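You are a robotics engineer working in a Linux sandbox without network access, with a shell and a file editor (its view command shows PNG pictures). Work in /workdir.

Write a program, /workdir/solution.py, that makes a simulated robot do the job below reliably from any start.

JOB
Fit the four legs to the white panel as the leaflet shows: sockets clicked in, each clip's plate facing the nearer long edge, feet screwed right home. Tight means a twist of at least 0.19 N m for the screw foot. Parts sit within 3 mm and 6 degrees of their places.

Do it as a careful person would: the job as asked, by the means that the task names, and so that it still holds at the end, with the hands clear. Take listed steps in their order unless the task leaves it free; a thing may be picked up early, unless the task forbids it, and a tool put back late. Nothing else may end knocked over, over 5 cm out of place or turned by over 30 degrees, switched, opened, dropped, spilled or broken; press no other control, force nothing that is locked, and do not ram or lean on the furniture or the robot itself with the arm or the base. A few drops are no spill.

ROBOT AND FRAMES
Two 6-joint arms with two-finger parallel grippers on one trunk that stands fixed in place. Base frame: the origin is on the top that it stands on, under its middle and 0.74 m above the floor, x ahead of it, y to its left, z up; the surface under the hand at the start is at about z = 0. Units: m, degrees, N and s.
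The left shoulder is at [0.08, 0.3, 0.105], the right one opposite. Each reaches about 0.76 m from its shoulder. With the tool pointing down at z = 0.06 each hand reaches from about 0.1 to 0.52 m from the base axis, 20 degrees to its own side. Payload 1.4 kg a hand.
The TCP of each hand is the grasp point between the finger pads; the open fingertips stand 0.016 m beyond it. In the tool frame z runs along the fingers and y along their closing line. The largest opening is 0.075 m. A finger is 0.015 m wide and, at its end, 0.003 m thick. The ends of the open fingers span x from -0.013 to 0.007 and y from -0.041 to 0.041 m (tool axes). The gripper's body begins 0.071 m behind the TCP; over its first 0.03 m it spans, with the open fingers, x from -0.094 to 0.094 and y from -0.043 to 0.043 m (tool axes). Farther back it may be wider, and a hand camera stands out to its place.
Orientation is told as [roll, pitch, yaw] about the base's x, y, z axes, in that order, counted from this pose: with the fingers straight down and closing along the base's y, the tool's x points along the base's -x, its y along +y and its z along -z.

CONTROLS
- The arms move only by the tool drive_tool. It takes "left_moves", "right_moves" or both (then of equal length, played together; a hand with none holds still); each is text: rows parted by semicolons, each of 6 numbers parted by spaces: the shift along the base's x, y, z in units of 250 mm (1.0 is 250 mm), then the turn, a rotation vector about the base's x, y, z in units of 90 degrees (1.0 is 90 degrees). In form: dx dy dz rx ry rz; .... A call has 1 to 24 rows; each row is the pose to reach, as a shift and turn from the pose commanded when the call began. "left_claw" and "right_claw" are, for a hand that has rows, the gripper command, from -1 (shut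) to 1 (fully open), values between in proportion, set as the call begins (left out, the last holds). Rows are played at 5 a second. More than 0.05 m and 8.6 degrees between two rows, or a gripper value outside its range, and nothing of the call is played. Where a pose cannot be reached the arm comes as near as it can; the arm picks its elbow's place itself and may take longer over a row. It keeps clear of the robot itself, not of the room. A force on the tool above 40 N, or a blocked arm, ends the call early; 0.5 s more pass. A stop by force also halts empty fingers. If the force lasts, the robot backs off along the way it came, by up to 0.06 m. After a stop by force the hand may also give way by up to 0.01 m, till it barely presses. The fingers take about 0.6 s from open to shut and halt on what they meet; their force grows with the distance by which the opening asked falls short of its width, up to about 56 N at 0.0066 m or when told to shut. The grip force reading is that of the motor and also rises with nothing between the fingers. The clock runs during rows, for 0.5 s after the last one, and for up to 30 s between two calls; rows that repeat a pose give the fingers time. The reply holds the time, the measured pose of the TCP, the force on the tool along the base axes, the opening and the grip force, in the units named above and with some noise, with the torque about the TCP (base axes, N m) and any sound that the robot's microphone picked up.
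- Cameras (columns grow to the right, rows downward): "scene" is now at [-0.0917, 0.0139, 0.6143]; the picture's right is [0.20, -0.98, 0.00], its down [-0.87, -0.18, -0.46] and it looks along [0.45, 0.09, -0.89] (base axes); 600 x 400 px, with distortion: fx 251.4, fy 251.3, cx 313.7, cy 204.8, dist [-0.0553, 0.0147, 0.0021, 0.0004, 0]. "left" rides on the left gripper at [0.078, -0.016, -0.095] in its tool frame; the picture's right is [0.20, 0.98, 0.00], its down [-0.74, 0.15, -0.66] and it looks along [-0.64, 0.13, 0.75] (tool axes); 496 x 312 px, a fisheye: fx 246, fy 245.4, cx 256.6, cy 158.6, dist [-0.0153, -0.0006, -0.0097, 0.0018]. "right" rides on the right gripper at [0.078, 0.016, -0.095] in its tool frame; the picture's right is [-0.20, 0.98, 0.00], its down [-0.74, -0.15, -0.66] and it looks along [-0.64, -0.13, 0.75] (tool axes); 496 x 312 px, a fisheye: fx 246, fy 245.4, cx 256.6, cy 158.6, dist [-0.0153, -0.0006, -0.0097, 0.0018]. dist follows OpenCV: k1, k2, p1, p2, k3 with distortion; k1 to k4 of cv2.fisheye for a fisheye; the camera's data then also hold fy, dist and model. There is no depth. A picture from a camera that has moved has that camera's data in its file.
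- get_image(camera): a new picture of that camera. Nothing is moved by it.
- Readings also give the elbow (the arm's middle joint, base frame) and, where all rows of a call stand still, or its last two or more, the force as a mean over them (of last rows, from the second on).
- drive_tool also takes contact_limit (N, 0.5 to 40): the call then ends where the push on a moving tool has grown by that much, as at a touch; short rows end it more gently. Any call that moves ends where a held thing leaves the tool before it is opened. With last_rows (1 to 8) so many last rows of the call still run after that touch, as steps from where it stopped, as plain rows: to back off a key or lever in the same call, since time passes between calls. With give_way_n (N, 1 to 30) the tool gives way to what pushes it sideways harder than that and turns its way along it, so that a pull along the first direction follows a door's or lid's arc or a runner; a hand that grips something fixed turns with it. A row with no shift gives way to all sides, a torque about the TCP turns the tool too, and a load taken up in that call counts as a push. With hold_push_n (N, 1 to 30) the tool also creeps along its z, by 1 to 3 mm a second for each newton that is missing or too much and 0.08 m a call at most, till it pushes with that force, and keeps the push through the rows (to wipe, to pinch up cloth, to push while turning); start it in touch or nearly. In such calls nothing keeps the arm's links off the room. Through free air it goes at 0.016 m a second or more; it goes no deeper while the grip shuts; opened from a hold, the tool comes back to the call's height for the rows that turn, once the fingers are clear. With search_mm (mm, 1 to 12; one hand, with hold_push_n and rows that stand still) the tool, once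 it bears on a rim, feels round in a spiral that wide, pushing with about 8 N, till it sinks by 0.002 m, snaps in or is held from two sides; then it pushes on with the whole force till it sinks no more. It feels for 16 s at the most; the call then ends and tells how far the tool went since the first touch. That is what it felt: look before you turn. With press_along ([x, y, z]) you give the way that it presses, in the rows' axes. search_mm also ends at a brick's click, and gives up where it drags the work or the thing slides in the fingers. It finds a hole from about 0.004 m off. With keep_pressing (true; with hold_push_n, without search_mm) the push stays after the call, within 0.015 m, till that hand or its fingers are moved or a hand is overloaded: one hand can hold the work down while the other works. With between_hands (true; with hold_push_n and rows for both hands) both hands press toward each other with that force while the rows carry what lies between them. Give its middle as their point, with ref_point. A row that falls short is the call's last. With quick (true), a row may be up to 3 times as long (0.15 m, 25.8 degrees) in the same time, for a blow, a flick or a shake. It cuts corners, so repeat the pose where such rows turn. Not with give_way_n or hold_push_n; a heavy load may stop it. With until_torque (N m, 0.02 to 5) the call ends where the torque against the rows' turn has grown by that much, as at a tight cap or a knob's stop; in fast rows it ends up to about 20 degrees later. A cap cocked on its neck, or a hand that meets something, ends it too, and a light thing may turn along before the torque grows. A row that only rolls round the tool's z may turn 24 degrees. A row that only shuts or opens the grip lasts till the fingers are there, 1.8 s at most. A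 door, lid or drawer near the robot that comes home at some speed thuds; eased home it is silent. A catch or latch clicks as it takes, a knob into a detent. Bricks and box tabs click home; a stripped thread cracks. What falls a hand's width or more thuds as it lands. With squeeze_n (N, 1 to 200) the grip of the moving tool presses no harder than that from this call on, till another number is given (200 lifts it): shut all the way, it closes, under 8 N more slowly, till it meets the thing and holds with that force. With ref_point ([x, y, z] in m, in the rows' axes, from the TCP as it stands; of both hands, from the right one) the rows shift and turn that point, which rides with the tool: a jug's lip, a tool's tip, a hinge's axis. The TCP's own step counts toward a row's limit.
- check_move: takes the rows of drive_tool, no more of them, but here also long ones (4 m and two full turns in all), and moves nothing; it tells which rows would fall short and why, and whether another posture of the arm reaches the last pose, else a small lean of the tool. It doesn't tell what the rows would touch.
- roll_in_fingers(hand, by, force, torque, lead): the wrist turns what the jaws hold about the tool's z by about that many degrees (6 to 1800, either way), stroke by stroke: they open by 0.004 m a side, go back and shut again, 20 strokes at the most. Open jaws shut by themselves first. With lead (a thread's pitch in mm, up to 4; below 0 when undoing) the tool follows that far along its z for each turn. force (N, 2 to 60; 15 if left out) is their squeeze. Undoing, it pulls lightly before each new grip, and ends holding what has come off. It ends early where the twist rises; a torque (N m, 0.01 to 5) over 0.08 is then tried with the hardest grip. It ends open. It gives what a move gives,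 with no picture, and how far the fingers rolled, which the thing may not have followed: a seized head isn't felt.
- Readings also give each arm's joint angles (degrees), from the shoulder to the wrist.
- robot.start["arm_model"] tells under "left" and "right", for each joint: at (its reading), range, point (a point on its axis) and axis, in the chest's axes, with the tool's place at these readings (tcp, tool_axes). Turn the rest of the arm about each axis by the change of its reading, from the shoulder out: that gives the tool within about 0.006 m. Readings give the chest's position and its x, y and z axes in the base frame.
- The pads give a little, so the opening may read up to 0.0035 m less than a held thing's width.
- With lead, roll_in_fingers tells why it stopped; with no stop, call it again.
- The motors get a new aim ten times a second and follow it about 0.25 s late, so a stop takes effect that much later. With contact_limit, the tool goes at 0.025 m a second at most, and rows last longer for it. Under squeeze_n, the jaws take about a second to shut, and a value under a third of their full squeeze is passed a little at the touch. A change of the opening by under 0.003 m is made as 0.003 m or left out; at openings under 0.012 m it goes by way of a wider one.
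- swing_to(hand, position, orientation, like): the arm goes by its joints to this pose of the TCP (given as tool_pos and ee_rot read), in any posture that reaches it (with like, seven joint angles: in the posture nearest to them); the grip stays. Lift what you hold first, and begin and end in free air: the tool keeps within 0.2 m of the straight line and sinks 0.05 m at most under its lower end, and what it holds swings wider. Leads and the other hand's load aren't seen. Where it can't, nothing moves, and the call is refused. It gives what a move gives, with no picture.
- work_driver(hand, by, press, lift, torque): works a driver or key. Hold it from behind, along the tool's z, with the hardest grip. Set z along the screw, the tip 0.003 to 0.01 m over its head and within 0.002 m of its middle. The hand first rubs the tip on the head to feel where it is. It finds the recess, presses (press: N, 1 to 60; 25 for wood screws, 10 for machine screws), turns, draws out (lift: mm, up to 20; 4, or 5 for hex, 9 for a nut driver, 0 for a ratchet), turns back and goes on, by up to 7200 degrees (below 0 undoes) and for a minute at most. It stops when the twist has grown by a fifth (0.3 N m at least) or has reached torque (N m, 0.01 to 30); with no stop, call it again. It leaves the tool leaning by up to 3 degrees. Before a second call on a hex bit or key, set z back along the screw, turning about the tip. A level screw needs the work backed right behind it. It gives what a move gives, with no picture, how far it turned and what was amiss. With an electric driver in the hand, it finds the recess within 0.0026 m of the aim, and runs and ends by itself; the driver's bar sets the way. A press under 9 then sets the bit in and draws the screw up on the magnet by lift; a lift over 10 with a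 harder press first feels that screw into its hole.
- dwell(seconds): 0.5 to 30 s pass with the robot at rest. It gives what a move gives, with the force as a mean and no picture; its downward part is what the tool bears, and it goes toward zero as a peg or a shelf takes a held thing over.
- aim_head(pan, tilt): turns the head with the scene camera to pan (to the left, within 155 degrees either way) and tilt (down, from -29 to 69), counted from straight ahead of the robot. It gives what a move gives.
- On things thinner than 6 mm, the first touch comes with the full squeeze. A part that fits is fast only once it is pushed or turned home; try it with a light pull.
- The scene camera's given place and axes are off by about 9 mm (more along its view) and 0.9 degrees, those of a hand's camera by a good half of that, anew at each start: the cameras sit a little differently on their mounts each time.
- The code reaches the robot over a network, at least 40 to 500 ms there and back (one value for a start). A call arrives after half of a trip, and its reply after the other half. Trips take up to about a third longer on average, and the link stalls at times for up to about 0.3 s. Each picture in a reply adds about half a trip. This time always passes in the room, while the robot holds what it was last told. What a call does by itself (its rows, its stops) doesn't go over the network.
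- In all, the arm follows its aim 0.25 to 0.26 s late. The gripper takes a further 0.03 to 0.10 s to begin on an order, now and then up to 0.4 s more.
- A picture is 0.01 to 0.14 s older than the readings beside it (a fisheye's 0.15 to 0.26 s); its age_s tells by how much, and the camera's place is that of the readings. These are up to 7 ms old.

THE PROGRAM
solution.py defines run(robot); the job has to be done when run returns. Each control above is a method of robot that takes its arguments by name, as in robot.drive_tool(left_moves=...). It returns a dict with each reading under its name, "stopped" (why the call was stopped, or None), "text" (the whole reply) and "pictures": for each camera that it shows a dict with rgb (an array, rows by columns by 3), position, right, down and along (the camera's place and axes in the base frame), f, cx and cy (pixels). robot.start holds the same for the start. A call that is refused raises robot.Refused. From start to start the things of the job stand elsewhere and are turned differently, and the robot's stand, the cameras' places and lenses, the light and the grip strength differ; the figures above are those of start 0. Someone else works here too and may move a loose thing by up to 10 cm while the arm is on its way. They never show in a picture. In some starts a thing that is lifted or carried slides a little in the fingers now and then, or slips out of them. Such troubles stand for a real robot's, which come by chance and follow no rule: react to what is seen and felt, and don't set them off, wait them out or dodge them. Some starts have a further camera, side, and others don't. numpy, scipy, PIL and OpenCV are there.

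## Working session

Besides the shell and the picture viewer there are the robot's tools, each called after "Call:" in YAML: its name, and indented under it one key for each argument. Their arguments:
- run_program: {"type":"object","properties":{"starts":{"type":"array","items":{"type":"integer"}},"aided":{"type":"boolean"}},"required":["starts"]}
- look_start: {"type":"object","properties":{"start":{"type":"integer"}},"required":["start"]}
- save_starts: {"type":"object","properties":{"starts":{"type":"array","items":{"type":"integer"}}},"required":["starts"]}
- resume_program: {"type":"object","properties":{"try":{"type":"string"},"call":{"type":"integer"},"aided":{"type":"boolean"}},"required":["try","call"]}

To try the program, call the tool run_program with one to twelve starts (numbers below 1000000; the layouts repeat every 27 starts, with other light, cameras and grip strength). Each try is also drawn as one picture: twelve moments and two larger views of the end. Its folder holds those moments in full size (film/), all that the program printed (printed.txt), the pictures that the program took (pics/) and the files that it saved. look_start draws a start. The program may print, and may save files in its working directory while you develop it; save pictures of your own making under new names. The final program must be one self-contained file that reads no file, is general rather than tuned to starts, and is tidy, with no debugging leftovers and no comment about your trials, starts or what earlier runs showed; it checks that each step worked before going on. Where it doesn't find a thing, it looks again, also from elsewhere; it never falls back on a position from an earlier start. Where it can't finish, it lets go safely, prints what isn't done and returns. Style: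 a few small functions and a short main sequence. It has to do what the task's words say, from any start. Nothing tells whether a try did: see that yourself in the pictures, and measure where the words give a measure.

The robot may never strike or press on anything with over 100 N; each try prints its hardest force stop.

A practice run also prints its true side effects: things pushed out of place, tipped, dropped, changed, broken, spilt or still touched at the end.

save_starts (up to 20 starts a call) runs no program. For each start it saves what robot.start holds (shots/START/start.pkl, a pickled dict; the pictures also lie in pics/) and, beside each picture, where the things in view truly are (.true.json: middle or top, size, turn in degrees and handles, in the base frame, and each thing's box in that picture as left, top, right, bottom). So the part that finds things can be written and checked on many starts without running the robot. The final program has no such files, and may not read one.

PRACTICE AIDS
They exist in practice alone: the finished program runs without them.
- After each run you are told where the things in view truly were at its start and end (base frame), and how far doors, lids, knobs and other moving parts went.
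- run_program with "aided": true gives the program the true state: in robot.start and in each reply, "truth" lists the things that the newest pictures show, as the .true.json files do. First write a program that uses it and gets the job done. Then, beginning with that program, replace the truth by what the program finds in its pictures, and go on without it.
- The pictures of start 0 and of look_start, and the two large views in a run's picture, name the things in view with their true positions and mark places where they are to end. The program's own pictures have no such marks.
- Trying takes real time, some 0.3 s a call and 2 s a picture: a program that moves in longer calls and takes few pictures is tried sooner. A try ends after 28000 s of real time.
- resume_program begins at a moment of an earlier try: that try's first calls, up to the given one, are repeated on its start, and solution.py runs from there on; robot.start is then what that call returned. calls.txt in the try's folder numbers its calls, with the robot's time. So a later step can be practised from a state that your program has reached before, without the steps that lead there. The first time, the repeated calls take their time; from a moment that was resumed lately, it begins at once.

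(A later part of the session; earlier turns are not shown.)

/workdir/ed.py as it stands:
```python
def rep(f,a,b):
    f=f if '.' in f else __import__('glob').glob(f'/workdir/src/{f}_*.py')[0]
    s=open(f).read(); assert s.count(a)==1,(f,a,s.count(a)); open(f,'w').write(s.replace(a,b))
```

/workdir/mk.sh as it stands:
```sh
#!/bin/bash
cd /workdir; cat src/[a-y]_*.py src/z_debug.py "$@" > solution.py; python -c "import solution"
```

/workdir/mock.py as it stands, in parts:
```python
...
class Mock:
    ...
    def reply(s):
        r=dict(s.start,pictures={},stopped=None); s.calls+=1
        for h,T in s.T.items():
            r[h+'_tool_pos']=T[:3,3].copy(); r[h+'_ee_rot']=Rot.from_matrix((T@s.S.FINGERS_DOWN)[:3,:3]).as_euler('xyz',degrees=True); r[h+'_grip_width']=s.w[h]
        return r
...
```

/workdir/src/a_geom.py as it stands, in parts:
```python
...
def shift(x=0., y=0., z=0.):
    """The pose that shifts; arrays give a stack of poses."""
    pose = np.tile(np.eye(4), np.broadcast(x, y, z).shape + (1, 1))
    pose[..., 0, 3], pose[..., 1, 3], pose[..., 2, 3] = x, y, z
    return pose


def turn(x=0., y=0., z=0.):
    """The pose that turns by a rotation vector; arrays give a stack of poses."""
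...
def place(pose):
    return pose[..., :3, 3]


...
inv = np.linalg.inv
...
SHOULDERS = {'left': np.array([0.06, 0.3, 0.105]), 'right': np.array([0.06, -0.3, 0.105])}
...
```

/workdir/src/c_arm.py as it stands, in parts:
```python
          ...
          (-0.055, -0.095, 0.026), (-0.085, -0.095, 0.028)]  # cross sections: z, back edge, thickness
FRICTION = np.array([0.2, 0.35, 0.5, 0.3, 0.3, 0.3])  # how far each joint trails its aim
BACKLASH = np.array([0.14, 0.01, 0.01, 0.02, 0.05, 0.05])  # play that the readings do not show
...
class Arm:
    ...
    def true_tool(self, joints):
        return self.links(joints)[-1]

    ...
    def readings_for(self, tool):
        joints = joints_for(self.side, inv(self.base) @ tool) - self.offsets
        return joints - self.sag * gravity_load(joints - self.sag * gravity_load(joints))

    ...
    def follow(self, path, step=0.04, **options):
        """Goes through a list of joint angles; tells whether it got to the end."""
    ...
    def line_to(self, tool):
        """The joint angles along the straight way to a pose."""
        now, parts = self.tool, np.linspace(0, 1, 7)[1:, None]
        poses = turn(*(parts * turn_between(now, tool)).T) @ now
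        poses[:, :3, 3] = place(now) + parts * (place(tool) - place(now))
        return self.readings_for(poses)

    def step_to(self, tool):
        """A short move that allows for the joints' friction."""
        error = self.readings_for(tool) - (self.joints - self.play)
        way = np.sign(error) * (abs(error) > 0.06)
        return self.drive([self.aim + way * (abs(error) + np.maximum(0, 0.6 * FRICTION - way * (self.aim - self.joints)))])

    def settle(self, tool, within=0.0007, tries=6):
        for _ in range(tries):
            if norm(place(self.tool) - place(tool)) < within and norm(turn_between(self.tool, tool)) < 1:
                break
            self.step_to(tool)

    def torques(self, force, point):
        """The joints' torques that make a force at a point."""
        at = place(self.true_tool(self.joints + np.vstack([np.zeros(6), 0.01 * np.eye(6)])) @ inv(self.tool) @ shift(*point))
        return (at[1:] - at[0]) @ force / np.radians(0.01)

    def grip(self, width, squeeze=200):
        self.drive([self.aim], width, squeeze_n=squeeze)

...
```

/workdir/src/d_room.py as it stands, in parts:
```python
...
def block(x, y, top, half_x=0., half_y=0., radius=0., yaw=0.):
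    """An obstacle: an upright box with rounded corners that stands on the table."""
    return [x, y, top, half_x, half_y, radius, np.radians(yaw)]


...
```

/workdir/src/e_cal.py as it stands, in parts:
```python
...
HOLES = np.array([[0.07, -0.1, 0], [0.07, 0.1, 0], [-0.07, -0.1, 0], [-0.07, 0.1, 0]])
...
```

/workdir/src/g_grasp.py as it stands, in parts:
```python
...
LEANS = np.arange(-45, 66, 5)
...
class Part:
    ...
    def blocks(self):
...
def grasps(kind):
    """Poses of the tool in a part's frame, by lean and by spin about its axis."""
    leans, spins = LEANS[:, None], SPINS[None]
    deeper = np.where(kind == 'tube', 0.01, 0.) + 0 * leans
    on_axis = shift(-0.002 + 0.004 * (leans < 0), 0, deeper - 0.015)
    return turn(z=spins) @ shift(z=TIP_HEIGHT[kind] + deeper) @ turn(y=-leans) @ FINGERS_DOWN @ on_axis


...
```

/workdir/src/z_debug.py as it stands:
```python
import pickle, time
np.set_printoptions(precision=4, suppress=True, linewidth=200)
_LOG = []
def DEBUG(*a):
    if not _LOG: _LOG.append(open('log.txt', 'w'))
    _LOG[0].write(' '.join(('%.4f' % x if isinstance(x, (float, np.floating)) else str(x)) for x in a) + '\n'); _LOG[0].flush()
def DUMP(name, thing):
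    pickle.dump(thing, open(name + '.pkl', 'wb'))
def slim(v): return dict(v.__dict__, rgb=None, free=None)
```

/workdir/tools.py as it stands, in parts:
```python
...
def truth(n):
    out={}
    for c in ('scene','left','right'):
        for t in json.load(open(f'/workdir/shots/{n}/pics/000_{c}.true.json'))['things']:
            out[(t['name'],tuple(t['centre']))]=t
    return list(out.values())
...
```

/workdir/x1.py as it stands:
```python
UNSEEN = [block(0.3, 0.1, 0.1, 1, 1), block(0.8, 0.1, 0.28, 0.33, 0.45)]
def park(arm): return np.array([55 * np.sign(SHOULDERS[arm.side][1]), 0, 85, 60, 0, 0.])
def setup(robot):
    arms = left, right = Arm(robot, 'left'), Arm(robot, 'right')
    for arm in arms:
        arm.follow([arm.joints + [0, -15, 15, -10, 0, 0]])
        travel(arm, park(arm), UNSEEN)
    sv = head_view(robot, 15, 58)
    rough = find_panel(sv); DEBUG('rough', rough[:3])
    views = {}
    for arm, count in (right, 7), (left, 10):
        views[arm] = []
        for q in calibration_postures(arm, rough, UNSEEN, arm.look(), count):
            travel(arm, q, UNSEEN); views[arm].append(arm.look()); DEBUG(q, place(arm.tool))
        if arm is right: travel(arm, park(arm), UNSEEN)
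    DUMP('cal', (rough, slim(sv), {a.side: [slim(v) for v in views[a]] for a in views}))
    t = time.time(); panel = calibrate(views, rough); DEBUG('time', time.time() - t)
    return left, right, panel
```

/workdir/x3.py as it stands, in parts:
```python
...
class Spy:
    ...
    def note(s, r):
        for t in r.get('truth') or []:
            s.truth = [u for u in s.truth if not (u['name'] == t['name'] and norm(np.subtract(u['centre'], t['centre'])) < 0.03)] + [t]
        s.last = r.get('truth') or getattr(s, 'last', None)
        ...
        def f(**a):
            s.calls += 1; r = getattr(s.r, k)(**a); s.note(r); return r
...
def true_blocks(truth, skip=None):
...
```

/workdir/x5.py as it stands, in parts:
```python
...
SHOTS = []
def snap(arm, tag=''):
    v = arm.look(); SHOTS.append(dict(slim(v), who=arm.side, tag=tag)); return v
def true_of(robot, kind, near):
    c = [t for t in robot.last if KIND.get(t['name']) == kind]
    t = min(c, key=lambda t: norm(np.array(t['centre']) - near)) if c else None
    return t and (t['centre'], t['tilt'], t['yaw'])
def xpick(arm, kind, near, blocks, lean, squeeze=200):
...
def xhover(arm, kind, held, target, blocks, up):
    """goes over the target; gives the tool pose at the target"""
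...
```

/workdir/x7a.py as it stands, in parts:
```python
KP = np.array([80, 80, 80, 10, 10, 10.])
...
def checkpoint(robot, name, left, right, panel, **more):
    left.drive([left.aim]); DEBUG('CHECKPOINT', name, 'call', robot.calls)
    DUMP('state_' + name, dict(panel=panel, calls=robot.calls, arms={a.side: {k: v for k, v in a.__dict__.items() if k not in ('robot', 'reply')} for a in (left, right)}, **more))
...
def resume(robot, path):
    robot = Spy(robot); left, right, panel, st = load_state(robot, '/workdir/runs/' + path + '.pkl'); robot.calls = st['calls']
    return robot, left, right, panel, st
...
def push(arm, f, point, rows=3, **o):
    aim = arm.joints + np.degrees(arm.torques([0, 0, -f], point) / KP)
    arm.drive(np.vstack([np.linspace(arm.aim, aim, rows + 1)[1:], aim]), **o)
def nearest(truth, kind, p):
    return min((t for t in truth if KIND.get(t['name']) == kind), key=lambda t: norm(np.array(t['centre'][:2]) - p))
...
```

View /workdir/start0/pics/000_scene.png

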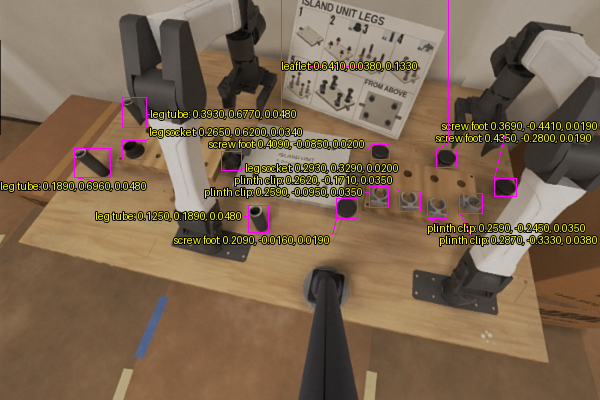

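```bash
cd /workdir; for r in 014 016 018; do echo "== $r"; sed -n '/^def run(robot)/,$p' runs/${r}_start12/solution.py; done; grep -v '^ *lead' runs/014_start12/log.txt | cut -c1-200 | head -30
```

```text
== 014
def run(robot):
    robot, left, right, panel, st = resume(robot, '013_start12/state_tube'); arm = left; truth = st['truth']
    socket = panel @ shift(*HOLES[1]) @ shift(z=-0.0125); tube = socket @ shift(z=0.0175)
    try:
        t = nearest(truth, 'foot', [0.142, 0.07])
        B = true_blocks(truth, t)[1:] + [block(0.34, 0.25, 0.02, 0.12, 0.15)] + Part('socket', socket).blocks() + Part('tube', tube).blocks(); truth.remove(t)
        held, lean = xpick(arm, 'foot', np.array(t['centre']), B, 20)
        target = tube @ shift(z=0.095 - 0.024)
        tool = xhover(arm, 'foot', held, target, B, 0.055)
        v = snap(arm, 'hover')
        P, sc = refine([v], 'foot', v.tool @ held, [0.002] * 3 + [2, 2, 0]); DEBUG('held', place(inv(v.tool) @ P) * 1000, turn_between(held, inv(v.tool) @ P), sc)
        hide_part(v, 'foot', v.tool @ held)
        P, sc = refine([v], 'tube', tube, [0.002] * 3 + [0] * 3); DEBUG('tube', (place(P) - place(tube)) * 1000, sc)
        for h in 45, 36, 30, 26, 23, 20, 17, 14, 11, 8, 5, 2:
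            arm.step_to(shift(z=h / 1000) @ tool); note(arm, 'down %d' % h, tool)
            if arm.force[2] > 3: break
        snap(arm, 'touch'); DEBUG(true_of(robot, 'foot', place(target)), true_of(robot, 'tube', place(target)))
        checkpoint(robot, 'foot', left, right, panel, held=held, tool=tool, truth=truth)
        axis = shift(*place(target)); at = 0
        for stroke in range(5):
            h = place(arm.tool)[2] - place(tool)[2]
            T = lambda a: shift(z=h) @ axis @ turn(z=a) @ inv(axis) @ tool
            for end in np.arange(at - 25, -51, -25):
                arm.follow(loaded(arm, T(np.linspace(at, end, 5)[1:]), held, [0, 0, -5])); at = end
                note(arm, 'turn %d' % at, T(np.array(at)))
            snap(arm, 'turned'); DEBUG('h', h * 1000, true_of(robot, 'foot', place(target)), true_of(robot, 'tube', place(target)))
            h = place(arm.tool)[2] - place(tool)[2]
            arm.step_to(T(np.array(at))); arm.grip(0.066); note(arm, 'open', T(np.array(at)))
            arm.follow(arm.readings_for(T(np.linspace(at, 50, 12)))); at = 50; arm.settle(T(np.array(at)), 0.001)
            if stroke == 0: snap(arm, 'free'); DEBUG(true_of(robot, 'foot', place(target)))
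            arm.grip(0); note(arm, 'shut', T(np.array(at)))
        checkpoint(robot, 'turned', left, right, panel, held=held, tool=tool, truth=truth)
    finally: DUMP('shots', SHOTS)
== 016
def run(robot):
    robot, left, right, panel, st = resume(robot, '014_start12/state_turned'); arm = left; tool = st['tool']; held = st['held']
    socket = panel @ shift(*HOLES[1]) @ shift(z=-0.0125); tube = socket @ shift(z=0.0175); target = tube @ shift(z=0.095 - 0.024)
    try:
        axis = shift(*place(target)); h = 0.010; span = 60
        T = lambda a: shift(z=h) @ axis @ turn(z=a) @ inv(axis) @ tool
        at = 50; F = 20
        for stroke in range(13):
            arm.follow(loaded(arm, T(np.array([at])), held, [0, 0, -F]), step=0.015); out = []
            for end in np.linspace(at, -span, 7)[1:]:
                arm.follow(loaded(arm, T(np.linspace(at, end, 4)[1:]), held, [0, 0, -F])); at = end
                out.append((twist_of(arm, axis), arm.reply['left_torque'][2], arm.force[2], arm.reply['text'].count('heard')))
            out = np.array(out).T; DEBUG('twist', out[0].round(2), 'M', out[1], 'F', out[2].mean().round(1), out[3].sum())
            arm.follow(loaded(arm, T(np.array([at])), held, [0, 0, -3]), step=0.015)
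            h = place(arm.tool)[2] - place(tool)[2]
            snap(arm, 'turned'); f, t = true_of(robot, 'foot', place(target)), true_of(robot, 'tube', place(target)); DEBUG('h', h * 1000, f, t, (f[2] - t[2]) % 360)
            arm.step_to(T(np.array(at))); arm.grip(0.066)
            arm.follow(arm.readings_for(T(np.linspace(at, span, 12)))); at = span; DEBUG('free twist', twist_of(arm, axis)); arm.settle(T(np.array(at)), 0.001, 2)
            arm.grip(0); note(arm, 'shut', T(np.array(at)))
            if stroke in (5, 7, 9, 12): checkpoint(robot, 's%d' % stroke, left, right, panel, held=held, tool=tool, h=h)
    finally: DUMP('shots', SHOTS)
== 018
def run(robot):
    robot, left, right, panel, st = resume(robot, '016_start12/state_s7'); arm = left; tool = st['tool']; held = st['held']
    socket = panel @ shift(*HOLES[1]) @ shift(z=-0.0125); tube = socket @ shift(z=0.0175); target = tube @ shift(z=0.095 - 0.024)
    try:
        base = shift(*place(tube)); h = 0.002
        G = inv(base) @ shift(z=h) @ tool; cap = inv(G) @ shift(z=0.105)
        def T(a, tilt=0): return base @ shift(x=0.016 * np.sign(tilt)) @ turn(y=tilt) @ shift(x=-0.016 * np.sign(tilt)) @ turn(z=a) @ G
        def report():
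            snap(arm, 'turned'); f, t, s = [true_of(robot, k, place(target)) for k in ('foot', 'tube', 'socket')]; DEBUG('   ', f, t, s, (f[2] - t[2]) % 360)
        def go(a, tilt, W):
            arm.follow(loaded(arm, T(a, tilt)[None], cap, W), step=0.015); r = arm.reply
            return np.r_[(r['left_torque'] + np.cross(place(arm.tool) - place(arm.tool @ cap), arm.force)), arm.force, (place(arm.tool @ cap) - place(base) - [0, 0, 0.105]) * 1000, turn_between(T(a), arm.tool)]
        def regrip(a0):
            arm.grip(0.066); arm.follow(arm.readings_for(np.array([T(a) for a in np.linspace(a0, 24, 6)]))); arm.settle(T(24), 0.001, 3); arm.grip(0)
        regrip(60)
        for tilt in -1, -2, -3, -4, -5, -6, -7:
            DEBUG('tilt', tilt, go(24, tilt, [0, 0, -6]).round(2)); report()
        for tilt in -4, -2, 0: go(24, tilt, [0, 0, -3])
        regrip(24)
        for F, L, tilt in (25, 4, -4), (25, 7, -5), (25, 10, -5):
            W = [-L, 0, -F]
            for part in 0.33, 0.66, 1: go(24, tilt * part, [0, 0, -6])
            DEBUG('load', F, L, tilt, go(24, tilt, W).round(2)); report()
            for a in 16, 8, 0, -8, -16, -24: DEBUG('  a', a, go(a, tilt, W).round(2), arm.reply['stopped'] or '', arm.reply['text'].count('heard'))
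            report()
            for part in 1, 0.5, 0: go(-24, tilt * part, [0, 0, -6])
            go(-24, 0, [0, 0, 0]); regrip(-24); report()
    finally: DUMP('shots', SHOTS)
grasp foot 20 290 0.0279
found [0.146  0.0716 0.0022] [ 0.0085 -0.0071  0.9999] 0.8547
grasp foot 20 290 0.0226
found [0.1456 0.0716 0.0027] [ 0.0225 -0.0072  0.9997] 0.8410
at grasp t 244.4000 [ 0.1  1.6 -0.9] [0.1 0.  0.2] F [-0.1, -0.8, -0.6] M [0.0, 0.03, -0.02] w 69.0 g 0.1000 
shut t 247.5000 [ 0.2  1.7 -0.9] [0.1 0.  0.2] F [-0.1, -1.2, 0.6] M [-0.01, 0.0, 0.04] w 50.2 g 51.2000 
lifted t 248.9000 [-0.7  3.3 42.6] [0.7 0.3 0.1] F [-1.4, 0.8, -2.0] M [-0.01, -0.05, 0.0] w 50.2 g 51.3000 
held [ 9.8071 -0.8255 40.9367] [ 9.4305  0.3665 42.0663] [ 0.2738 -0.201  -0.0992] 0.6922
place risk 0.2217 [ 8.4418  8.608  92.8067 60.4874 -0.4338 -3.0713]
hover t 260.5000 [-1.3 -0.1 53.1] [-0.1  0.5  0.1] F [2.7, 0.2, 1.5] M [0.0, 0.01, -0.01] w 50.2 g 50.7000 
held [ 8.3524  0.8756 42.426 ] [-0.1375 -0.1103  0.0499] 0.7095
tube [-0.6559  0.0757  1.0034] 0.5364
down 45 t 262.9000 [-1.3  0.3 43. ] [ 0.1  0.6 -0.1] F [0.7, 0.4, 0.1] M [-0.01, 0.0, -0.02] w 50.2 g 50.7000 
down 36 t 263.9000 [ 0.5  0.3 36.5] [ 0.1  0.2 -0.1] F [1.9, 0.7, 0.8] M [0.0, 0.0, -0.03] w 50.2 g 51.3000 
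down 30 t 264.9000 [-2.  -0.1 29. ] [ 0.1 -0.1 -0.2] F [2.1, 0.0, 1.0] M [0.02, 0.07, 0.0] w 50.2 g 50.8000 
down 26 t 265.9000 [-1.1 -0.4 25.8] [-0.  -0.2  0.2] F [0.8, 0.1, 1.1] M [0.0, 0.05, 0.01] w 50.2 g 50.9000 
down 23 t 266.9000 [-1.3 -0.3 21.3] [-0.1  0.5  0. ] F [-0.2, -0.3, -0.6] M [-0.01, 0.0, 0.05] w 50.2 g 51.0000 
down 20 t 267.9000 [-1.2 -1.4 19.1] [-0.1  0.5 -0.2] F [-0.8, -0.2, -0.7] M [0.05, -0.03, 0.03] w 50.2 g 51.1000 
down 17 t 268.9000 [ 0.8 -1.1 14.9] [-0.  -0.1 -0.2] F [3.7, 1.1, 1.1] M [-0.01, 0.05, -0.01] w 50.2 g 51.1000 
down 14 t 269.9000 [-1.2 -1.4 12.5] [-0.1  0.4 -0.2] F [3.7, 0.8, 1.1] M [0.02, 0.01, -0.03] w 50.2 g 50.9000 
down 11 t 270.8000 [-1.7 -1.1 12.4] [-0.   0.1 -0.2] F [1.6, 0.0, 2.3] M [0.03, 0.05, -0.03] w 50.2 g 51.1000 
down 8 t 271.8000 [-1.4 -0.7 12.1] [-0.2  0.1 -0.1] F [0.7, -1.2, 5.3] M [0.03, 0.18, 0.04] w 50.2 g 50.9000 
([0.405, 0.35, 0.123], 0, -111.0) ([0.405, 0.35, 0.071], 0, -11.0)
CHECKPOINT foot call 228
turn -25 t 276.0000 [-2.  -1.4 -0.2] [ 0.1 -0.1  0.7] F [-2.7, -0.1, 4.6] M [0.0, 0.02, 0.07] w 50.2 g 50.7000 
turn -50 t 277.6000 [-1.3 -0.6 -0.5] [ 0.1 -0.   0.6] F [-1.6, -0.2, 4.4] M [-0.08, -0.02, 0.06] w 50.2 g 51.5000 
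h 12.1280 ([0.405, 0.349, 0.123], 0, -160.0) ([0.405, 0.35, 0.071], 0, -38.0)
open t 281.2000 [-0.3  0.3 -2.6] [-0.3  0.7 -0.1] F [-0.7, -1.4, -0.4] M [0.02, -0.04, 0.04] w 66.1 g 0.0000 
([0.405, 0.35, 0.123], 0, -161.0)
shut t 289.1000 [0.6 0.7 0.4] [0.2 0.2 0.3] F [-1.1, 0.1, 0.5] M [-0.01, -0.04, 0.0] w 49.3 g 50.9000 
```

```bash
cd /workdir; cat runs/018_start12/log.txt | cut -c1-190; echo; cat runs/017_start12/log.txt | cut -c1-190 | tail -40
```

```text
tilt -1 [ 0.    0.16 -0.    1.4   1.    8.3  -1.42 -0.28 -0.31 -0.1  -0.48 -0.11]
    ([0.404, 0.351, 0.115], 1, -71.0) ([0.405, 0.351, 0.071], 1, 10.0) ([0.405, 0.35, 0.026], 0, -72.0) 279.0000
tilt -2 [ 0.02  0.08  0.02  0.    0.6   8.5  -3.67 -0.58  0.01  0.02 -1.58 -0.1 ]
    ([0.402, 0.351, 0.115], 2, -71.0) ([0.404, 0.35, 0.071], 2, 10.0) ([0.405, 0.35, 0.026], 0, -72.0) 279.0000
tilt -3 [ 0.05  0.15 -0.02  2.2  -0.7   7.9  -4.61 -0.31 -0.02  0.05 -2.34 -0.03]
    ([0.401, 0.351, 0.115], 3, -71.0) ([0.403, 0.35, 0.071], 3, 10.0) ([0.405, 0.35, 0.026], 0, -72.0) 279.0000
tilt -4 [-0.    0.49  0.03  3.1   0.6   8.5  -6.31 -0.45  0.22  0.22 -3.52 -0.03]
    ([0.4, 0.351, 0.115], 4, -71.0) ([0.403, 0.35, 0.071], 4, 10.0) ([0.405, 0.35, 0.026], 0, -72.0) 279.0000
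tilt -5 [ 0.03  0.45  0.04  3.3  -0.9   7.2  -8.7  -0.37  0.6   0.28 -4.77  0.03]
    ([0.398, 0.351, 0.116], 5, -71.0) ([0.401, 0.35, 0.072], 5, 10.0) ([0.405, 0.35, 0.027], 2, -72.0) 279.0000
tilt -6 [ 0.04  0.48 -0.01  2.8   0.3   9.3  -9.84 -0.51  0.74  0.36 -5.43  0.03]
    ([0.397, 0.351, 0.116], 5, -71.0) ([0.401, 0.35, 0.072], 5, 10.0) ([0.404, 0.35, 0.027], 2, -72.0) 279.0000
tilt -7 [  0.05   0.43   0.03   2.6   -0.9    6.5  -11.81  -0.24   0.97   0.3   -6.5    0.  ]
    ([0.395, 0.351, 0.116], 6, -71.0) ([0.4, 0.35, 0.072], 6, 10.0) ([0.404, 0.35, 0.027], 3, -72.0) 279.0000
load 25 4 -4 [  0.05  -0.2   -0.02   3.4    0.2   22.   -12.6   -0.64  -7.58  -0.07  -1.77  -0.07]
    ([0.398, 0.351, 0.116], 4, -71.0) ([0.401, 0.35, 0.072], 4, 10.0) ([0.404, 0.35, 0.027], 3, -72.0) 279.0000
  a 16 [  0.09  -0.18   0.16   3.9   -1.    22.4  -12.69  -0.8   -7.79  -0.37  -1.7    1.33]  0
  a 8 [  0.02  -0.23   0.15   4.     0.2   21.7  -12.91  -0.55  -7.83  -0.47  -1.76   1.25]  0
  a 0 [  0.08  -0.18   0.14   4.5   -1.    21.4  -12.73  -1.57  -7.89  -0.05  -1.76   1.6 ]  0
  a -8 [  0.08  -0.21   0.14   3.2   -1.    22.3  -12.81  -1.36  -7.83  -0.3   -1.84   1.59]  0
  a -16 [  0.02  -0.19   0.13   2.4   -0.8   22.9  -12.9   -0.75  -8.06  -0.29  -2.07   1.49]  0
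  a -24 [  0.08  -0.23   0.13   2.8    0.1   21.5  -12.69  -0.84  -8.    -0.2   -1.88   1.62]  0
    ([0.398, 0.35, 0.116], 4, -118.0) ([0.401, 0.35, 0.072], 4, -34.0) ([0.404, 0.35, 0.027], 2, -74.0) 276.0000
    ([0.405, 0.351, 0.116], 0, -119.0) ([0.405, 0.35, 0.072], 0, -35.0) ([0.405, 0.35, 0.027], 1, -74.0) 276.0000
load 25 7 -5 [  0.05  -0.2   -0.01   7.4   -0.7   22.6  -15.6   -0.75  -8.32  -0.38  -2.62  -0.15]
    ([0.397, 0.351, 0.116], 5, -119.0) ([0.401, 0.35, 0.072], 5, -35.0) ([0.404, 0.35, 0.027], 2, -74.0) 276.0000
  a 16 [  0.08  -0.27   0.26   7.5   -0.1   21.3  -15.65  -1.95  -9.47  -0.31  -2.24   1.75]  0
  a 8 [  0.13  -0.13   0.25   7.5   -1.2   21.4  -15.96  -1.17  -9.49  -0.36  -2.36   1.82]  0
  a 0 [  0.1   -0.22   0.18   7.2   -1.    21.4  -16.18  -1.2   -9.58  -0.43  -2.26   2.31]  0
  a -8 [  0.1   -0.33   0.18   5.5   -1.    21.7  -16.25  -1.08  -9.61  -0.26  -2.27   1.98]  0
  a -16 [  0.06  -0.44   0.13   5.8   -0.9   21.2  -16.58  -0.69  -9.7   -0.22  -2.47   1.62]  0
  a -24 [  0.02  -0.28   0.21   5.    -0.2   21.3  -16.71  -0.73  -9.75  -0.14  -2.52   2.29]  0
    ([0.396, 0.35, 0.116], 5, -166.0) ([0.401, 0.35, 0.072], 5, -67.0) ([0.404, 0.35, 0.027], 3, -77.0) 261.0000
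    ([0.406, 0.35, 0.116], 1, -166.0) ([0.405, 0.35, 0.072], 1, -67.0) ([0.405, 0.35, 0.027], 1, -78.0) 261.0000
load 25 10 -5 [  0.04  -0.55   0.05   9.3    0.1   19.6  -16.35  -1.64 -10.4   -0.41  -2.27   0.02]
    ([0.397, 0.35, 0.116], 5, -166.0) ([0.401, 0.35, 0.072], 5, -67.0) ([0.404, 0.35, 0.027], 2, -78.0) 261.0000
  a 16 [  0.04  -0.27   0.31  10.7   -0.9   22.8  -17.18  -2.25  -9.59  -0.74  -2.25   2.31]  0
  a 8 [  0.03  -0.41   0.22   8.6   -1.1   22.1  -18.6   -2.1  -10.56  -0.85  -2.12   1.88]  0
  a 0 [ -0.1   -0.39   0.22   7.5   -0.5   22.7  -19.26  -2.5  -10.68  -0.82  -1.85   2.81]  0
  a -8 [ -0.06  -0.34   0.18   7.8   -0.8   22.8  -19.65  -1.46 -10.46  -0.78  -1.71   2.51]  0
  a -16 [ -0.01  -0.38   0.24   6.8   -1.2   23.   -20.6   -1.33 -10.18  -0.56  -1.66   2.48]  0
  a -24 [  0.01  -0.37   0.26   7.    -0.1   22.3  -22.46  -0.45 -10.09  -0.57  -1.33   3.05]  0
    ([0.392, 0.35, 0.116], 8, 149.0) ([0.398, 0.35, 0.073], 8, -111.0) ([0.404, 0.35, 0.028], 5, -87.0) 260.0000
    ([0.401, 0.348, 0.117], 2, 148.0) ([0.403, 0.349, 0.073], 2, -112.0) ([0.404, 0.35, 0.028], 3, -87.0) 260.0000

load 33 0 0 [ 0.05  0.   -1.   32.2  -4.37 -0.43 -8.45] None
   M [0.15 0.18 0.13 0.18 0.15 0.18] F [-1.9 -0.8 31.6] at [-3.5 -2.8 -8.7] turned [ -0.2   2.5 -38.9] 0
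    ([0.405, 0.35, 0.114], 0, -111.0) ([0.405, 0.35, 0.071], 0, -22.0) ([0.405, 0.35, 0.026], 0, -73.0) 271.0000
    ([0.405, 0.35, 0.114], 0, -111.0) ([0.405, 0.35, 0.071], 0, -22.0) ([0.405, 0.35, 0.026], 0, -73.0) 271.0000
load 30 4 0 [ 0.   -3.8  -0.4  30.8  -1.56 -1.06 -7.71] None
   M [0.19 0.19 0.22 0.25 0.08 0.25] F [-5.3 -0.3 30.3] at [-0.2 -2.6 -7.6] turned [ -0.3   2.1 -37.4] 0
    ([0.406, 0.35, 0.115], 1, -149.0) ([0.406, 0.35, 0.071], 1, -60.0) ([0.405, 0.35, 0.026], 0, -73.0) 271.0000
    ([0.406, 0.35, 0.115], 1, -149.0) ([0.406, 0.35, 0.071], 1, -60.0) ([0.405, 0.35, 0.026], 0, -73.0) 271.0000
load 30 7 0 [ 0.04 -6.5  -0.7  30.5  -0.09 -1.12 -8.12] None
   M [0.2  0.21 0.19 0.23 0.21 0.19] F [-7.  -0.8 30.2] at [ 1.6 -2.3 -7.9] turned [ -0.5   1.5 -37. ] 0
    ([0.407, 0.35, 0.115], 1, 173.0) ([0.406, 0.35, 0.071], 1, -96.0) ([0.405, 0.35, 0.026], 0, -74.0) 269.0000
    ([0.407, 0.35, 0.115], 1, 173.0) ([0.406, 0.35, 0.071], 1, -96.0) ([0.405, 0.35, 0.026], 0, -74.0) 269.0000
load 30 7 180 [ 0.    5.   -0.2  30.8  -6.98 -1.15 -9.26] None
   M [0.17 0.21 0.28 0.21 0.19 0.16] F [ 4.8 -0.4 29.9] at [-6.8 -1.5 -9.5] turned [ -0.6   2.7 -37.8] 0
    ([0.404, 0.35, 0.114], 0, 135.0) ([0.404, 0.35, 0.071], 0, -135.0) ([0.405, 0.35, 0.026], 0, -74.0) 270.0000
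    ([0.404, 0.35, 0.114], 0, 134.0) ([0.405, 0.35, 0.071], 0, -135.0) ([0.405, 0.35, 0.026], 0, -74.0) 269.0000
load 30 10 180 [ 0.04  7.5  -1.1  30.3  -7.01 -0.35 -8.33] None
   M [0.24 0.21 0.2  0.19 0.19 0.31] F [ 7.5 -0.1 30. ] at [-7.  -2.2 -8.6] turned [ -0.3   3.  -38. ] 0
    ([0.404, 0.349, 0.115], 1, 96.0) ([0.404, 0.349, 0.071], 1, -174.0) ([0.405, 0.35, 0.026], 0, -75.0) 270.0000
    ([0.404, 0.35, 0.115], 1, 96.0) ([0.404, 0.35, 0.071], 1, -174.0) ([0.405, 0.35, 0.026], 0, -75.0) 270.0000
load 15 7 180 [ 0.02  4.6   0.7  17.5  -5.34  0.04 -2.54] None
   M [0.13 0.13 0.07 0.13 0.09 0.12] F [ 5.1  0.  15.5] at [-6.8  0.1 -2. ] turned [ -0.6   0.5 -41.4] 0
    ([0.402, 0.35, 0.115], 2, 54.0) ([0.403, 0.35, 0.071], 2, 145.0) ([0.405, 0.35, 0.026], 0, -75.0) 269.0000
    ([0.402, 0.35, 0.115], 2, 54.0) ([0.404, 0.35, 0.071], 2, 145.0) ([0.405, 0.35, 0.026], 0, -75.0) 269.0000
load 30 7 90 [-0.03 -1.6  -4.8  30.1  -3.63  2.01 -7.78] None
   M [0.1  0.24 0.22 0.2  0.17 0.2 ] F [-1.  -6.9 30.7] at [-3.8  3.  -8. ] turned [ -0.3   1.8 -34.7] 0
    ([0.405, 0.351, 0.114], 0, 18.0) ([0.405, 0.351, 0.071], 0, 109.0) ([0.405, 0.35, 0.026], 0, -76.0) 269.0000
    ([0.405, 0.351, 0.114], 0, 18.0) ([0.405, 0.351, 0.071], 0, 109.0) ([0.405, 0.35, 0.026], 0, -76.0) 269.0000
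```

```bash
cd /workdir; python - <<'E'
from ed import rep
rep('c','''    def torques(self, force, point):
        """The joints' torques that make a force at a point."""
        at = place(self.true_tool(self.joints + np.vstack([np.zeros(6), 0.01 * np.eye(6)])) @ inv(self.tool) @ shift(*point))
        return (at[1:] - at[0]) @ force / np.radians(0.01)
''','''    def lead(self, joints, point, force, moment=0):
        """How far the aims must lead the joints for a force at a point, and a moment."""
        links = self.links(joints)
        pivots = [SHOULDERS[self.side]] + [place(link) for link in links]
        return np.degrees(np.stack([(link[..., :3, axis] * (np.cross(point - pivot, force) + moment)).sum(-1)
                                    for link, pivot, axis in zip(links, pivots, (2, 1, 1, 1, 0, 2))], -1) / STIFFNESS)
''')
rep('c','''FRICTION = np''','''STIFFNESS = np.array([80, 80, 80, 10, 10, 10])  # N m per radian
FRICTION = np''')
rep('x7a.py','arm.joints + np.degrees(arm.torques([0, 0, -f], point) / KP)','arm.joints + arm.lead(arm.joints, point, [0, 0, -f])')
E
cat > x9a.py <<'E'
class Screw:
    def __init__(s, robot, arm, hole, lean=20):
        s.robot, s.arm, s.hole = robot, arm, hole
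        s.base = hole @ shift(z=0.005); s.give = np.zeros(6)
        d = place(hole) - SHOULDERS['left']; s.mid = np.degrees(np.arctan2(d[1], d[0])) - np.degrees(np.arctan2(hole[1, 0], hole[0, 0]))
        s.G = shift(z=0.073) @ grasps('foot')[list(LEANS).index(lean), 0] ; s.dz = -0.002
    def T(s, a, tilt=0, way=0):
        edge = s.base @ turn(z=way) @ shift(x=0.016)
        return edge @ turn(y=tilt) @ inv(edge) @ s.base @ turn(z=s.mid + a) @ shift(z=s.dz) @ s.G
    def aims(s, a, F, tilt=0, way=0, side=0, M=0):
        T = s.T(np.array(a, float), tilt, way); q = s.arm.readings_for(T); R = (s.base @ turn(z=way))[:3, :3]
        cap = place(T @ inv(s.G) @ shift(z=0.104))
        return q + s.give + s.arm.lead(q, cap, R @ [side, 0, -F], R @ [0, M, 0])
    def report(s, tag=''):
        snap(s.arm, tag); f, t, k, c = [true_of(s.robot, k, place(s.hole) + [0, 0, 0.06]) for k in ('foot', 'tube', 'socket', 'clip')]
        DEBUG('   ', tag, 'foot', f, 'tube', t, 'socket', k, 'clip', c, 'rel', (f[2] - t[2]) % 360)
    def state(s):
        a = s.arm; r = a.reply; cap = place(a.tool @ inv(s.G) @ shift(z=0.104))
        return np.r_[r['left_torque'] + np.cross(place(a.tool) - cap, a.force), a.force].round(2)
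E
cat > x9.py <<'E'
def run(robot):
    robot, left, right, panel, st = resume(robot, '019_start12/state_clip'); arm = left; truth = st['truth']
    hole = panel @ shift(*HOLES[1]); socket = hole @ shift(z=-0.0125); tube = socket @ shift(z=0.0175)
    try:
        t = nearest(truth, 'foot', [0.142, 0.07])
        B = true_blocks(truth, t)[1:] + [block(0.34, 0.25, 0.02, 0.12, 0.15)] + Part('socket', socket).blocks() + Part('tube', tube).blocks(); truth.remove(t)
        held, lean = xpick(arm, 'foot', np.array(t['centre']), B, 20)
        target = tube @ shift(z=0.095 - 0.024)
        tool = xhover(arm, 'foot', held, target, B, 0.045)
        for h in 36, 30, 26, 23, 20, 17, 14, 11, 8, 5, 2:
            arm.step_to(shift(z=h / 1000) @ tool); note(arm, 'down %d' % h, tool)
            if arm.force[2] > 4: break
        S = Screw(robot, arm, hole); S.report('in')
        checkpoint(robot, 'in', left, right, panel)
        arm.step_to(arm.tool); arm.grip(0.068)
        arm.follow(arm.line_to(S.T(0))); at = 0
        for stroke in range(12):
            arm.follow(arm.readings_for(S.T(np.linspace(at, 55, 12)))); arm.settle(S.T(55), 0.001, 2); arm.grip(0)
            arm.follow(S.aims([55], 18), step=0.015); out = []
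            for a, b in (55, 0), (0, -30), (-30, -55):
                arm.follow(S.aims(np.linspace(a, b, 8)[1:], 18)); out.append(S.state())
            DEBUG(stroke, np.array(out)[:, 2], out[-1], (place(arm.tool) - place(S.T(-55))) * 1000)
            arm.follow(S.aims([-55], 2), step=0.015); at = -55
            arm.grip(0.068); S.report('s%d' % stroke)
        arm.follow(arm.readings_for(S.T(np.linspace(at, 30, 12)))); arm.settle(S.T(30), 0.001, 2)
        checkpoint(robot, 'down', left, right, panel)
    finally: DUMP('shots', SHOTS)
E
./mk.sh x1.py x3.py x5.py x7a.py x9a.py x9.py
```

```text
(no output)
```

Call:
resume_program:
  try: "019_start12"
  call: 264
  aided: true

```text
start 12: the program ran to its end; ended at 588 s after 186 calls; force stops 0; side effects: none; picture: runs/020_start12/film.png
truly, at the start (base frame, m): leg tube middle [0.449, 0.416, 0.048], turned -33.0 degrees; plinth clip middle [0.259, 0.005, 0.035], turned -90.0 degrees; plinth clip middle [0.286, -0.074, 0.039], turned -51.0 degrees; leg tube middle [0.201, 0.629, 0.048], turned 20.0 degrees; plinth clip middle [0.365, -0.084, 0.035], turned 99.0 degrees; leg tube middle [0.014, 0.474, 0.048], turned -21.0 degrees; plinth clip middle [0.259, -0.22, 0.035], turned -90.0 degrees; leg socket middle [0.265, 0.495, 0.034], turned -90.0 degrees; screw foot middle [0.142, 0.07, 0.019], turned 170.0 degrees; leg socket middle [0.414, 0.542, 0.022], turned 130.0 degrees; screw foot middle [0.437, 0.036, 0.019], turned 38.0 degrees; leg socket middle [0.265, 0.645, 0.034], turned -90.0 degrees; screw foot middle [0.172, -0.235, 0.019], turned -4.0 degrees; leg socket middle [0.363, 0.727, 0.034], turned 23.0 degrees; screw foot middle [0.402, -0.272, 0.02], turned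 138.0 degrees; leaflet middle [0.608, 0.209, 0.133], turned -84.0 degrees
truly, at the end (base frame, m): leg tube middle [0.449, 0.416, 0.048], turned -33.0 degrees; plinth clip middle [0.399, 0.35, 0.055], turned -92.0 degrees; leg tube middle [0.405, 0.35, 0.07], turned 90.0 degrees; plinth clip middle [0.286, -0.074, 0.039], turned -51.0 degrees; leg tube middle [0.201, 0.629, 0.048], turned 20.0 degrees; plinth clip middle [0.365, -0.084, 0.035], turned 99.0 degrees; leg tube middle [0.014, 0.474, 0.048], turned -21.0 degrees; plinth clip middle [0.259, -0.22, 0.035], turned -90.0 degrees; leg socket middle [0.405, 0.35, 0.026], turned -73.0 degrees; screw foot middle [0.405, 0.35, 0.114], turned 12.0 degrees; leg socket middle [0.414, 0.542, 0.022], turned 130.0 degrees; screw foot middle [0.437, 0.036, 0.019], turned 38.0 degrees; leg socket middle [0.265, 0.645, 0.034], turned -90.0 degrees; screw foot middle [0.172, -0.235, 0.019], turned -4.0 degrees; screw foot middle [0.402, -0.272, 0.02], turned 138.0 degrees; leaflet middle [0.608, 0.209, 0.133], turned -84.0 degrees
```

```bash
cd /workdir; cut -c1-230 runs/020*/log.txt
```

```text
grasp foot 20 290 0.0279
found [0.1453 0.0714 0.0024] [ 0.0192 -0.0055  0.9998] 0.9058
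grasp foot 20 290 0.0241
found [0.1449 0.0719 0.0025] [ 0.0291 -0.0082  0.9995] 0.8593
at grasp t 331.1000 [-0.2 -0.3 -0.3] [ 0.   0.1 -0.1] F [0.0, -0.9, 1.2] M [0.01, -0.02, -0.01] w 69.3 g 0.1000 
shut t 334.4000 [-1.   1.7 -0.4] [ 0.3  0.2 -0.1] F [0.0, 0.2, -0.9] M [-0.06, -0.02, -0.01] w 50.2 g 51.0000 
lifted t 335.8000 [-2.5  4.7 43.5] [ 1.   0.4 -0.1] F [-0.3, 0.8, -1.3] M [-0.05, 0.01, 0.01] w 50.2 g 51.3000 
held [ 9.3392  0.3674 41.5758] [10.1259  0.4622 41.7875] [-0.0402 -0.2544  0.0146] 0.7354
place risk 0.1577 [ 8.2792  8.769  92.4709 60.931  -0.3567 -2.9843]
hover t 345.4000 [-0.3  0.6 45. ] [0.  0.1 0.2] F [-2.2, 0.0, -1.0] M [0.0, 0.02, -0.03] w 50.2 g 50.8000 
down 36 t 346.4000 [ 0.3  0.1 35.5] [-0.1  0.3 -0. ] F [1.9, 0.1, 1.1] M [-0.04, 0.04, 0.02] w 50.2 g 51.1000 
down 30 t 347.4000 [ 0.1  0.1 27.3] [-0.1  0.2 -0. ] F [2.2, 0.1, 0.9] M [0.02, 0.01, 0.02] w 50.2 g 50.9000 
down 26 t 348.4000 [-0.3  0.  25.1] [-0.1  0.2 -0. ] F [1.1, 0.4, 0.7] M [-0.03, 0.03, -0.01] w 50.2 g 50.9000 
down 23 t 349.4000 [-0.2 -0.  23.7] [-0.1 -0.1  0.2] F [4.4, 0.4, 0.4] M [0.03, 0.08, 0.03] w 50.2 g 51.1000 
down 20 t 350.4000 [-0.5 -0.1 19.2] [ 0.2 -0.1  0. ] F [2.0, 1.0, -0.4] M [-0.06, 0.02, 0.03] w 50.2 g 51.1000 
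down 17 t 351.4000 [ 0.2 -0.  17.2] [ 0.1 -0.1  0. ] F [1.1, -0.3, 0.8] M [-0.02, 0.03, 0.0] w 50.2 g 51.0000 
down 14 t 352.4000 [-1.1 -0.5 12.5] [-0.   0.3 -0. ] F [0.1, -0.2, 0.8] M [-0.01, 0.01, -0.04] w 50.2 g 50.6000 
down 11 t 353.4000 [-1.5 -1.1 11.9] [-0.2  0.  -0.1] F [1.1, -0.2, 2.8] M [-0.02, 0.08, 0.02] w 50.2 g 50.8000 
down 8 t 354.3000 [-1.3 -1.  11.6] [-0.2 -0.  -0.1] F [0.2, 0.3, 5.3] M [-0.03, 0.13, -0.02] w 50.2 g 51.0000 
    in foot ([0.404, 0.35, 0.123], 1, -111.0) tube ([0.405, 0.35, 0.07], 1, -11.0) socket ([0.405, 0.35, 0.026], 0, -71.0) clip ([0.399, 0.35, 0.055], 0, -89.0) rel 260.0000
CHECKPOINT in call 306
0 [0.09 0.03 0.03] [ 0.07 -0.05  0.03 -0.6  -1.   16.7 ] [-0.6028 -0.4748 -2.885 ]
    s0 foot ([0.405, 0.35, 0.122], 0, 140.0) tube ([0.405, 0.35, 0.07], 0, -18.0) socket ([0.405, 0.35, 0.026], 0, -71.0) clip ([0.399, 0.35, 0.055], 0, -90.0) rel 158.0000
1 [0.05 0.03 0.12] [ 0.04  0.01  0.12  0.2   0.4  17.9 ] [-0.1047 -0.8873 -3.1872]
    s1 foot ([0.405, 0.35, 0.122], 0, 30.0) tube ([0.405, 0.35, 0.07], 0, -24.0) socket ([0.405, 0.35, 0.026], 0, -71.0) clip ([0.399, 0.35, 0.055], 0, -90.0) rel 54.0000
2 [0.03 0.04 0.01] [ 0.04 -0.11  0.01 -2.   -0.6  17.3 ] [-0.5085 -0.2987 -2.4124]
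    s2 foot ([0.405, 0.35, 0.121], 0, -80.0) tube ([0.405, 0.35, 0.07], 0, -31.0) socket ([0.405, 0.35, 0.026], 0, -71.0) clip ([0.399, 0.35, 0.055], 0, -90.0) rel 311.0000
3 [0.04 0.03 0.06] [ 0.01 -0.1   0.06  0.6  -0.2  16.3 ] [-0.9035 -1.1674 -4.7232]
    s3 foot ([0.405, 0.35, 0.12], 0, 170.0) tube ([0.405, 0.35, 0.07], 0, -38.0) socket ([0.405, 0.35, 0.026], 0, -71.0) clip ([0.399, 0.35, 0.055], 0, -90.0) rel 208.0000
4 [0.04 0.01 0.01] [ 0.   -0.04  0.01 -0.3  -0.3  15.7 ] [-0.7063 -0.8611 -3.007 ]
    s4 foot ([0.405, 0.35, 0.119], 0, 60.0) tube ([0.405, 0.35, 0.07], 0, -45.0) socket ([0.405, 0.35, 0.026], 0, -71.0) clip ([0.399, 0.35, 0.055], 0, -90.0) rel 105.0000
5 [0.05 0.02 0.05] [ 0.06 -0.06  0.05 -1.4  -1.   17.1 ] [-0.0178 -1.7093 -2.4535]
    s5 foot ([0.405, 0.35, 0.118], 0, -50.0) tube ([0.405, 0.35, 0.07], 0, -51.0) socket ([0.405, 0.35, 0.026], 0, -72.0) clip ([0.399, 0.35, 0.055], 0, -90.0) rel 1.0000
6 [0.04 0.04 0.05] [ 0.02 -0.1   0.05 -1.8  -0.7  16.7 ] [-0.1014 -0.8012 -2.5717]
    s6 foot ([0.405, 0.35, 0.117], 0, -159.0) tube ([0.405, 0.35, 0.07], 0, -58.0) socket ([0.405, 0.35, 0.026], 0, -72.0) clip ([0.399, 0.35, 0.055], 0, -90.0) rel 259.0000
7 [0.02 0.07 0.04] [-0.03 -0.08  0.04 -0.8  -0.4  16.7 ] [-1.2955 -1.0001 -2.7032]
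    s7 foot ([0.405, 0.35, 0.116], 0, 91.0) tube ([0.405, 0.35, 0.07], 0, -64.0) socket ([0.405, 0.35, 0.026], 0, -72.0) clip ([0.399, 0.35, 0.055], 0, -90.0) rel 155.0000
8 [0.04 0.05 0.04] [-0.03 -0.08  0.04  0.6  -0.5  16.3 ] [ 0.4952 -2.0217 -4.7906]
    s8 foot ([0.405, 0.35, 0.116], 0, -19.0) tube ([0.405, 0.35, 0.07], 0, -71.0) socket ([0.405, 0.35, 0.026], 0, -72.0) clip ([0.399, 0.35, 0.055], 0, -91.0) rel 52.0000
9 [0.04 0.05 0.05] [ 0.04 -0.1   0.05 -1.3  -0.1  15.7 ] [-0.1071 -0.9049 -2.6571]
    s9 foot ([0.406, 0.35, 0.115], 0, -128.0) tube ([0.406, 0.35, 0.07], 0, -78.0) socket ([0.405, 0.35, 0.026], 0, -72.0) clip ([0.399, 0.35, 0.055], 0, -91.0) rel 310.0000
10 [0.09 0.06 0.08] [-0.01 -0.01  0.08  0.2  -1.1  18.3 ] [-0.9136 -1.1748 -2.2022]
    s10 foot ([0.405, 0.35, 0.114], 0, 122.0) tube ([0.405, 0.35, 0.07], 0, -160.0) socket ([0.405, 0.35, 0.026], 0, -72.0) clip ([0.399, 0.35, 0.055], 0, -91.0) rel 282.0000
11 [0.11 0.03 0.06] [-0.    0.02  0.06 -0.7  -0.6  18.  ] [-1.2218 -1.8815 -2.0935]
    s11 foot ([0.405, 0.35, 0.114], 0, 12.0) tube ([0.405, 0.35, 0.07], 0, 90.0) socket ([0.405, 0.35, 0.026], 0, -73.0) clip ([0.399, 0.35, 0.055], 0, -92.0) rel 282.0000
CHECKPOINT down call 450
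```

```bash
cd /workdir; cat > x10.py <<'E'
def run(robot):
    robot, left, right, panel, st = resume(robot, '020_start12/state_down'); arm = left
    hole = panel @ shift(*HOLES[1]); S = Screw(robot, arm, hole)
    try:
        for F, tilt, way, side, M in (33, 3, 180, 2, 0.3), (33, 4, 180, 3, 0.4), (33, 5, 180, 3, 0.4), (33, 5, 90, 3, 0.4), (33, 6, 0, 3, 0.4):
            S.give = np.zeros(6); arm.grip(0)
            arm.follow(S.aims([30], F - 3), step=0.015); DEBUG('LOAD', F, tilt, way, side, M, S.state())
            S.give = arm.joints - arm.readings_for(S.T(30)); DEBUG('give', S.give)
            arm.follow(S.aims([30], F), step=0.015); DEBUG('again', S.state(), arm.joints - arm.readings_for(S.T(30)) - S.give)
            arm.follow(S.aims([30], F, tilt, way, side, M), step=0.005); DEBUG('tilted', S.state(), arm.reply['stopped'] or ''); S.report('tilted')
            for a, b in (30, 10), (10, -10), (-10, -30):
                arm.follow(S.aims(np.linspace(a, b, 4)[1:], F, tilt, way, side, M)); DEBUG('  a', b, S.state(), arm.reply['stopped'] or '', arm.reply['text'].count('heard'))
            S.report('turned')
            arm.follow(S.aims([-30], F), step=0.01); S.give *= 0
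            arm.follow(S.aims([-30], 2), step=0.015); arm.grip(0.068); S.report('open')
            arm.follow(arm.readings_for(S.T(np.linspace(-30, 30, 12)))); arm.settle(S.T(30), 0.001, 2)
    finally: DUMP('shots', SHOTS)
E
./mk.sh x1.py x3.py x5.py x7a.py x9a.py x10.py
```

```text
(no output)
```

Call:
resume_program:
  try: "020_start12"
  call: 450
  aided: true

```text
start 12: the program ran to its end; ended at 707 s after 89 calls; force stops 0; side effects: none; picture: runs/021_start12/film.png
truly, at the start (base frame, m): leg tube middle [0.449, 0.416, 0.048], turned -33.0 degrees; plinth clip middle [0.259, 0.005, 0.035], turned -90.0 degrees; plinth clip middle [0.286, -0.074, 0.039], turned -51.0 degrees; leg tube middle [0.201, 0.629, 0.048], turned 20.0 degrees; plinth clip middle [0.365, -0.084, 0.035], turned 99.0 degrees; leg tube middle [0.014, 0.474, 0.048], turned -21.0 degrees; plinth clip middle [0.259, -0.22, 0.035], turned -90.0 degrees; leg socket middle [0.265, 0.495, 0.034], turned -90.0 degrees; screw foot middle [0.142, 0.07, 0.019], turned 170.0 degrees; leg socket middle [0.414, 0.542, 0.022], turned 130.0 degrees; screw foot middle [0.437, 0.036, 0.019], turned 38.0 degrees; leg socket middle [0.265, 0.645, 0.034], turned -90.0 degrees; screw foot middle [0.172, -0.235, 0.019], turned -4.0 degrees; leg socket middle [0.363, 0.727, 0.034], turned 23.0 degrees; screw foot middle [0.402, -0.272, 0.02], turned 138.0 degrees; leaflet middle [0.608, 0.209, 0.133], turned -84.0 degrees
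truly, at the end (base frame, m): leg tube middle [0.449, 0.416, 0.048], turned -33.0 degrees; plinth clip middle [0.402, 0.355, 0.055], turned -155.0 degrees; leg tube middle [0.405, 0.35, 0.07], turned 174.0 degrees; plinth clip middle [0.286, -0.074, 0.039], turned -51.0 degrees; leg tube middle [0.201, 0.629, 0.048], turned 20.0 degrees; plinth clip middle [0.365, -0.084, 0.035], turned 99.0 degrees; leg tube middle [0.014, 0.474, 0.048], turned -21.0 degrees; plinth clip middle [0.259, -0.22, 0.035], turned -90.0 degrees; leg socket middle [0.405, 0.35, 0.026], turned -82.0 degrees; screw foot middle [0.405, 0.35, 0.114], turned 74.0 degrees; leg socket middle [0.414, 0.542, 0.022], turned 130.0 degrees; screw foot middle [0.437, 0.036, 0.019], turned 38.0 degrees; leg socket middle [0.265, 0.645, 0.034], turned -90.0 degrees; screw foot middle [0.172, -0.235, 0.019], turned -4.0 degrees; screw foot middle [0.402, -0.272, 0.02], turned 138.0 degrees; leaflet middle [0.608, 0.209, 0.133], turned -84.0 degrees
```

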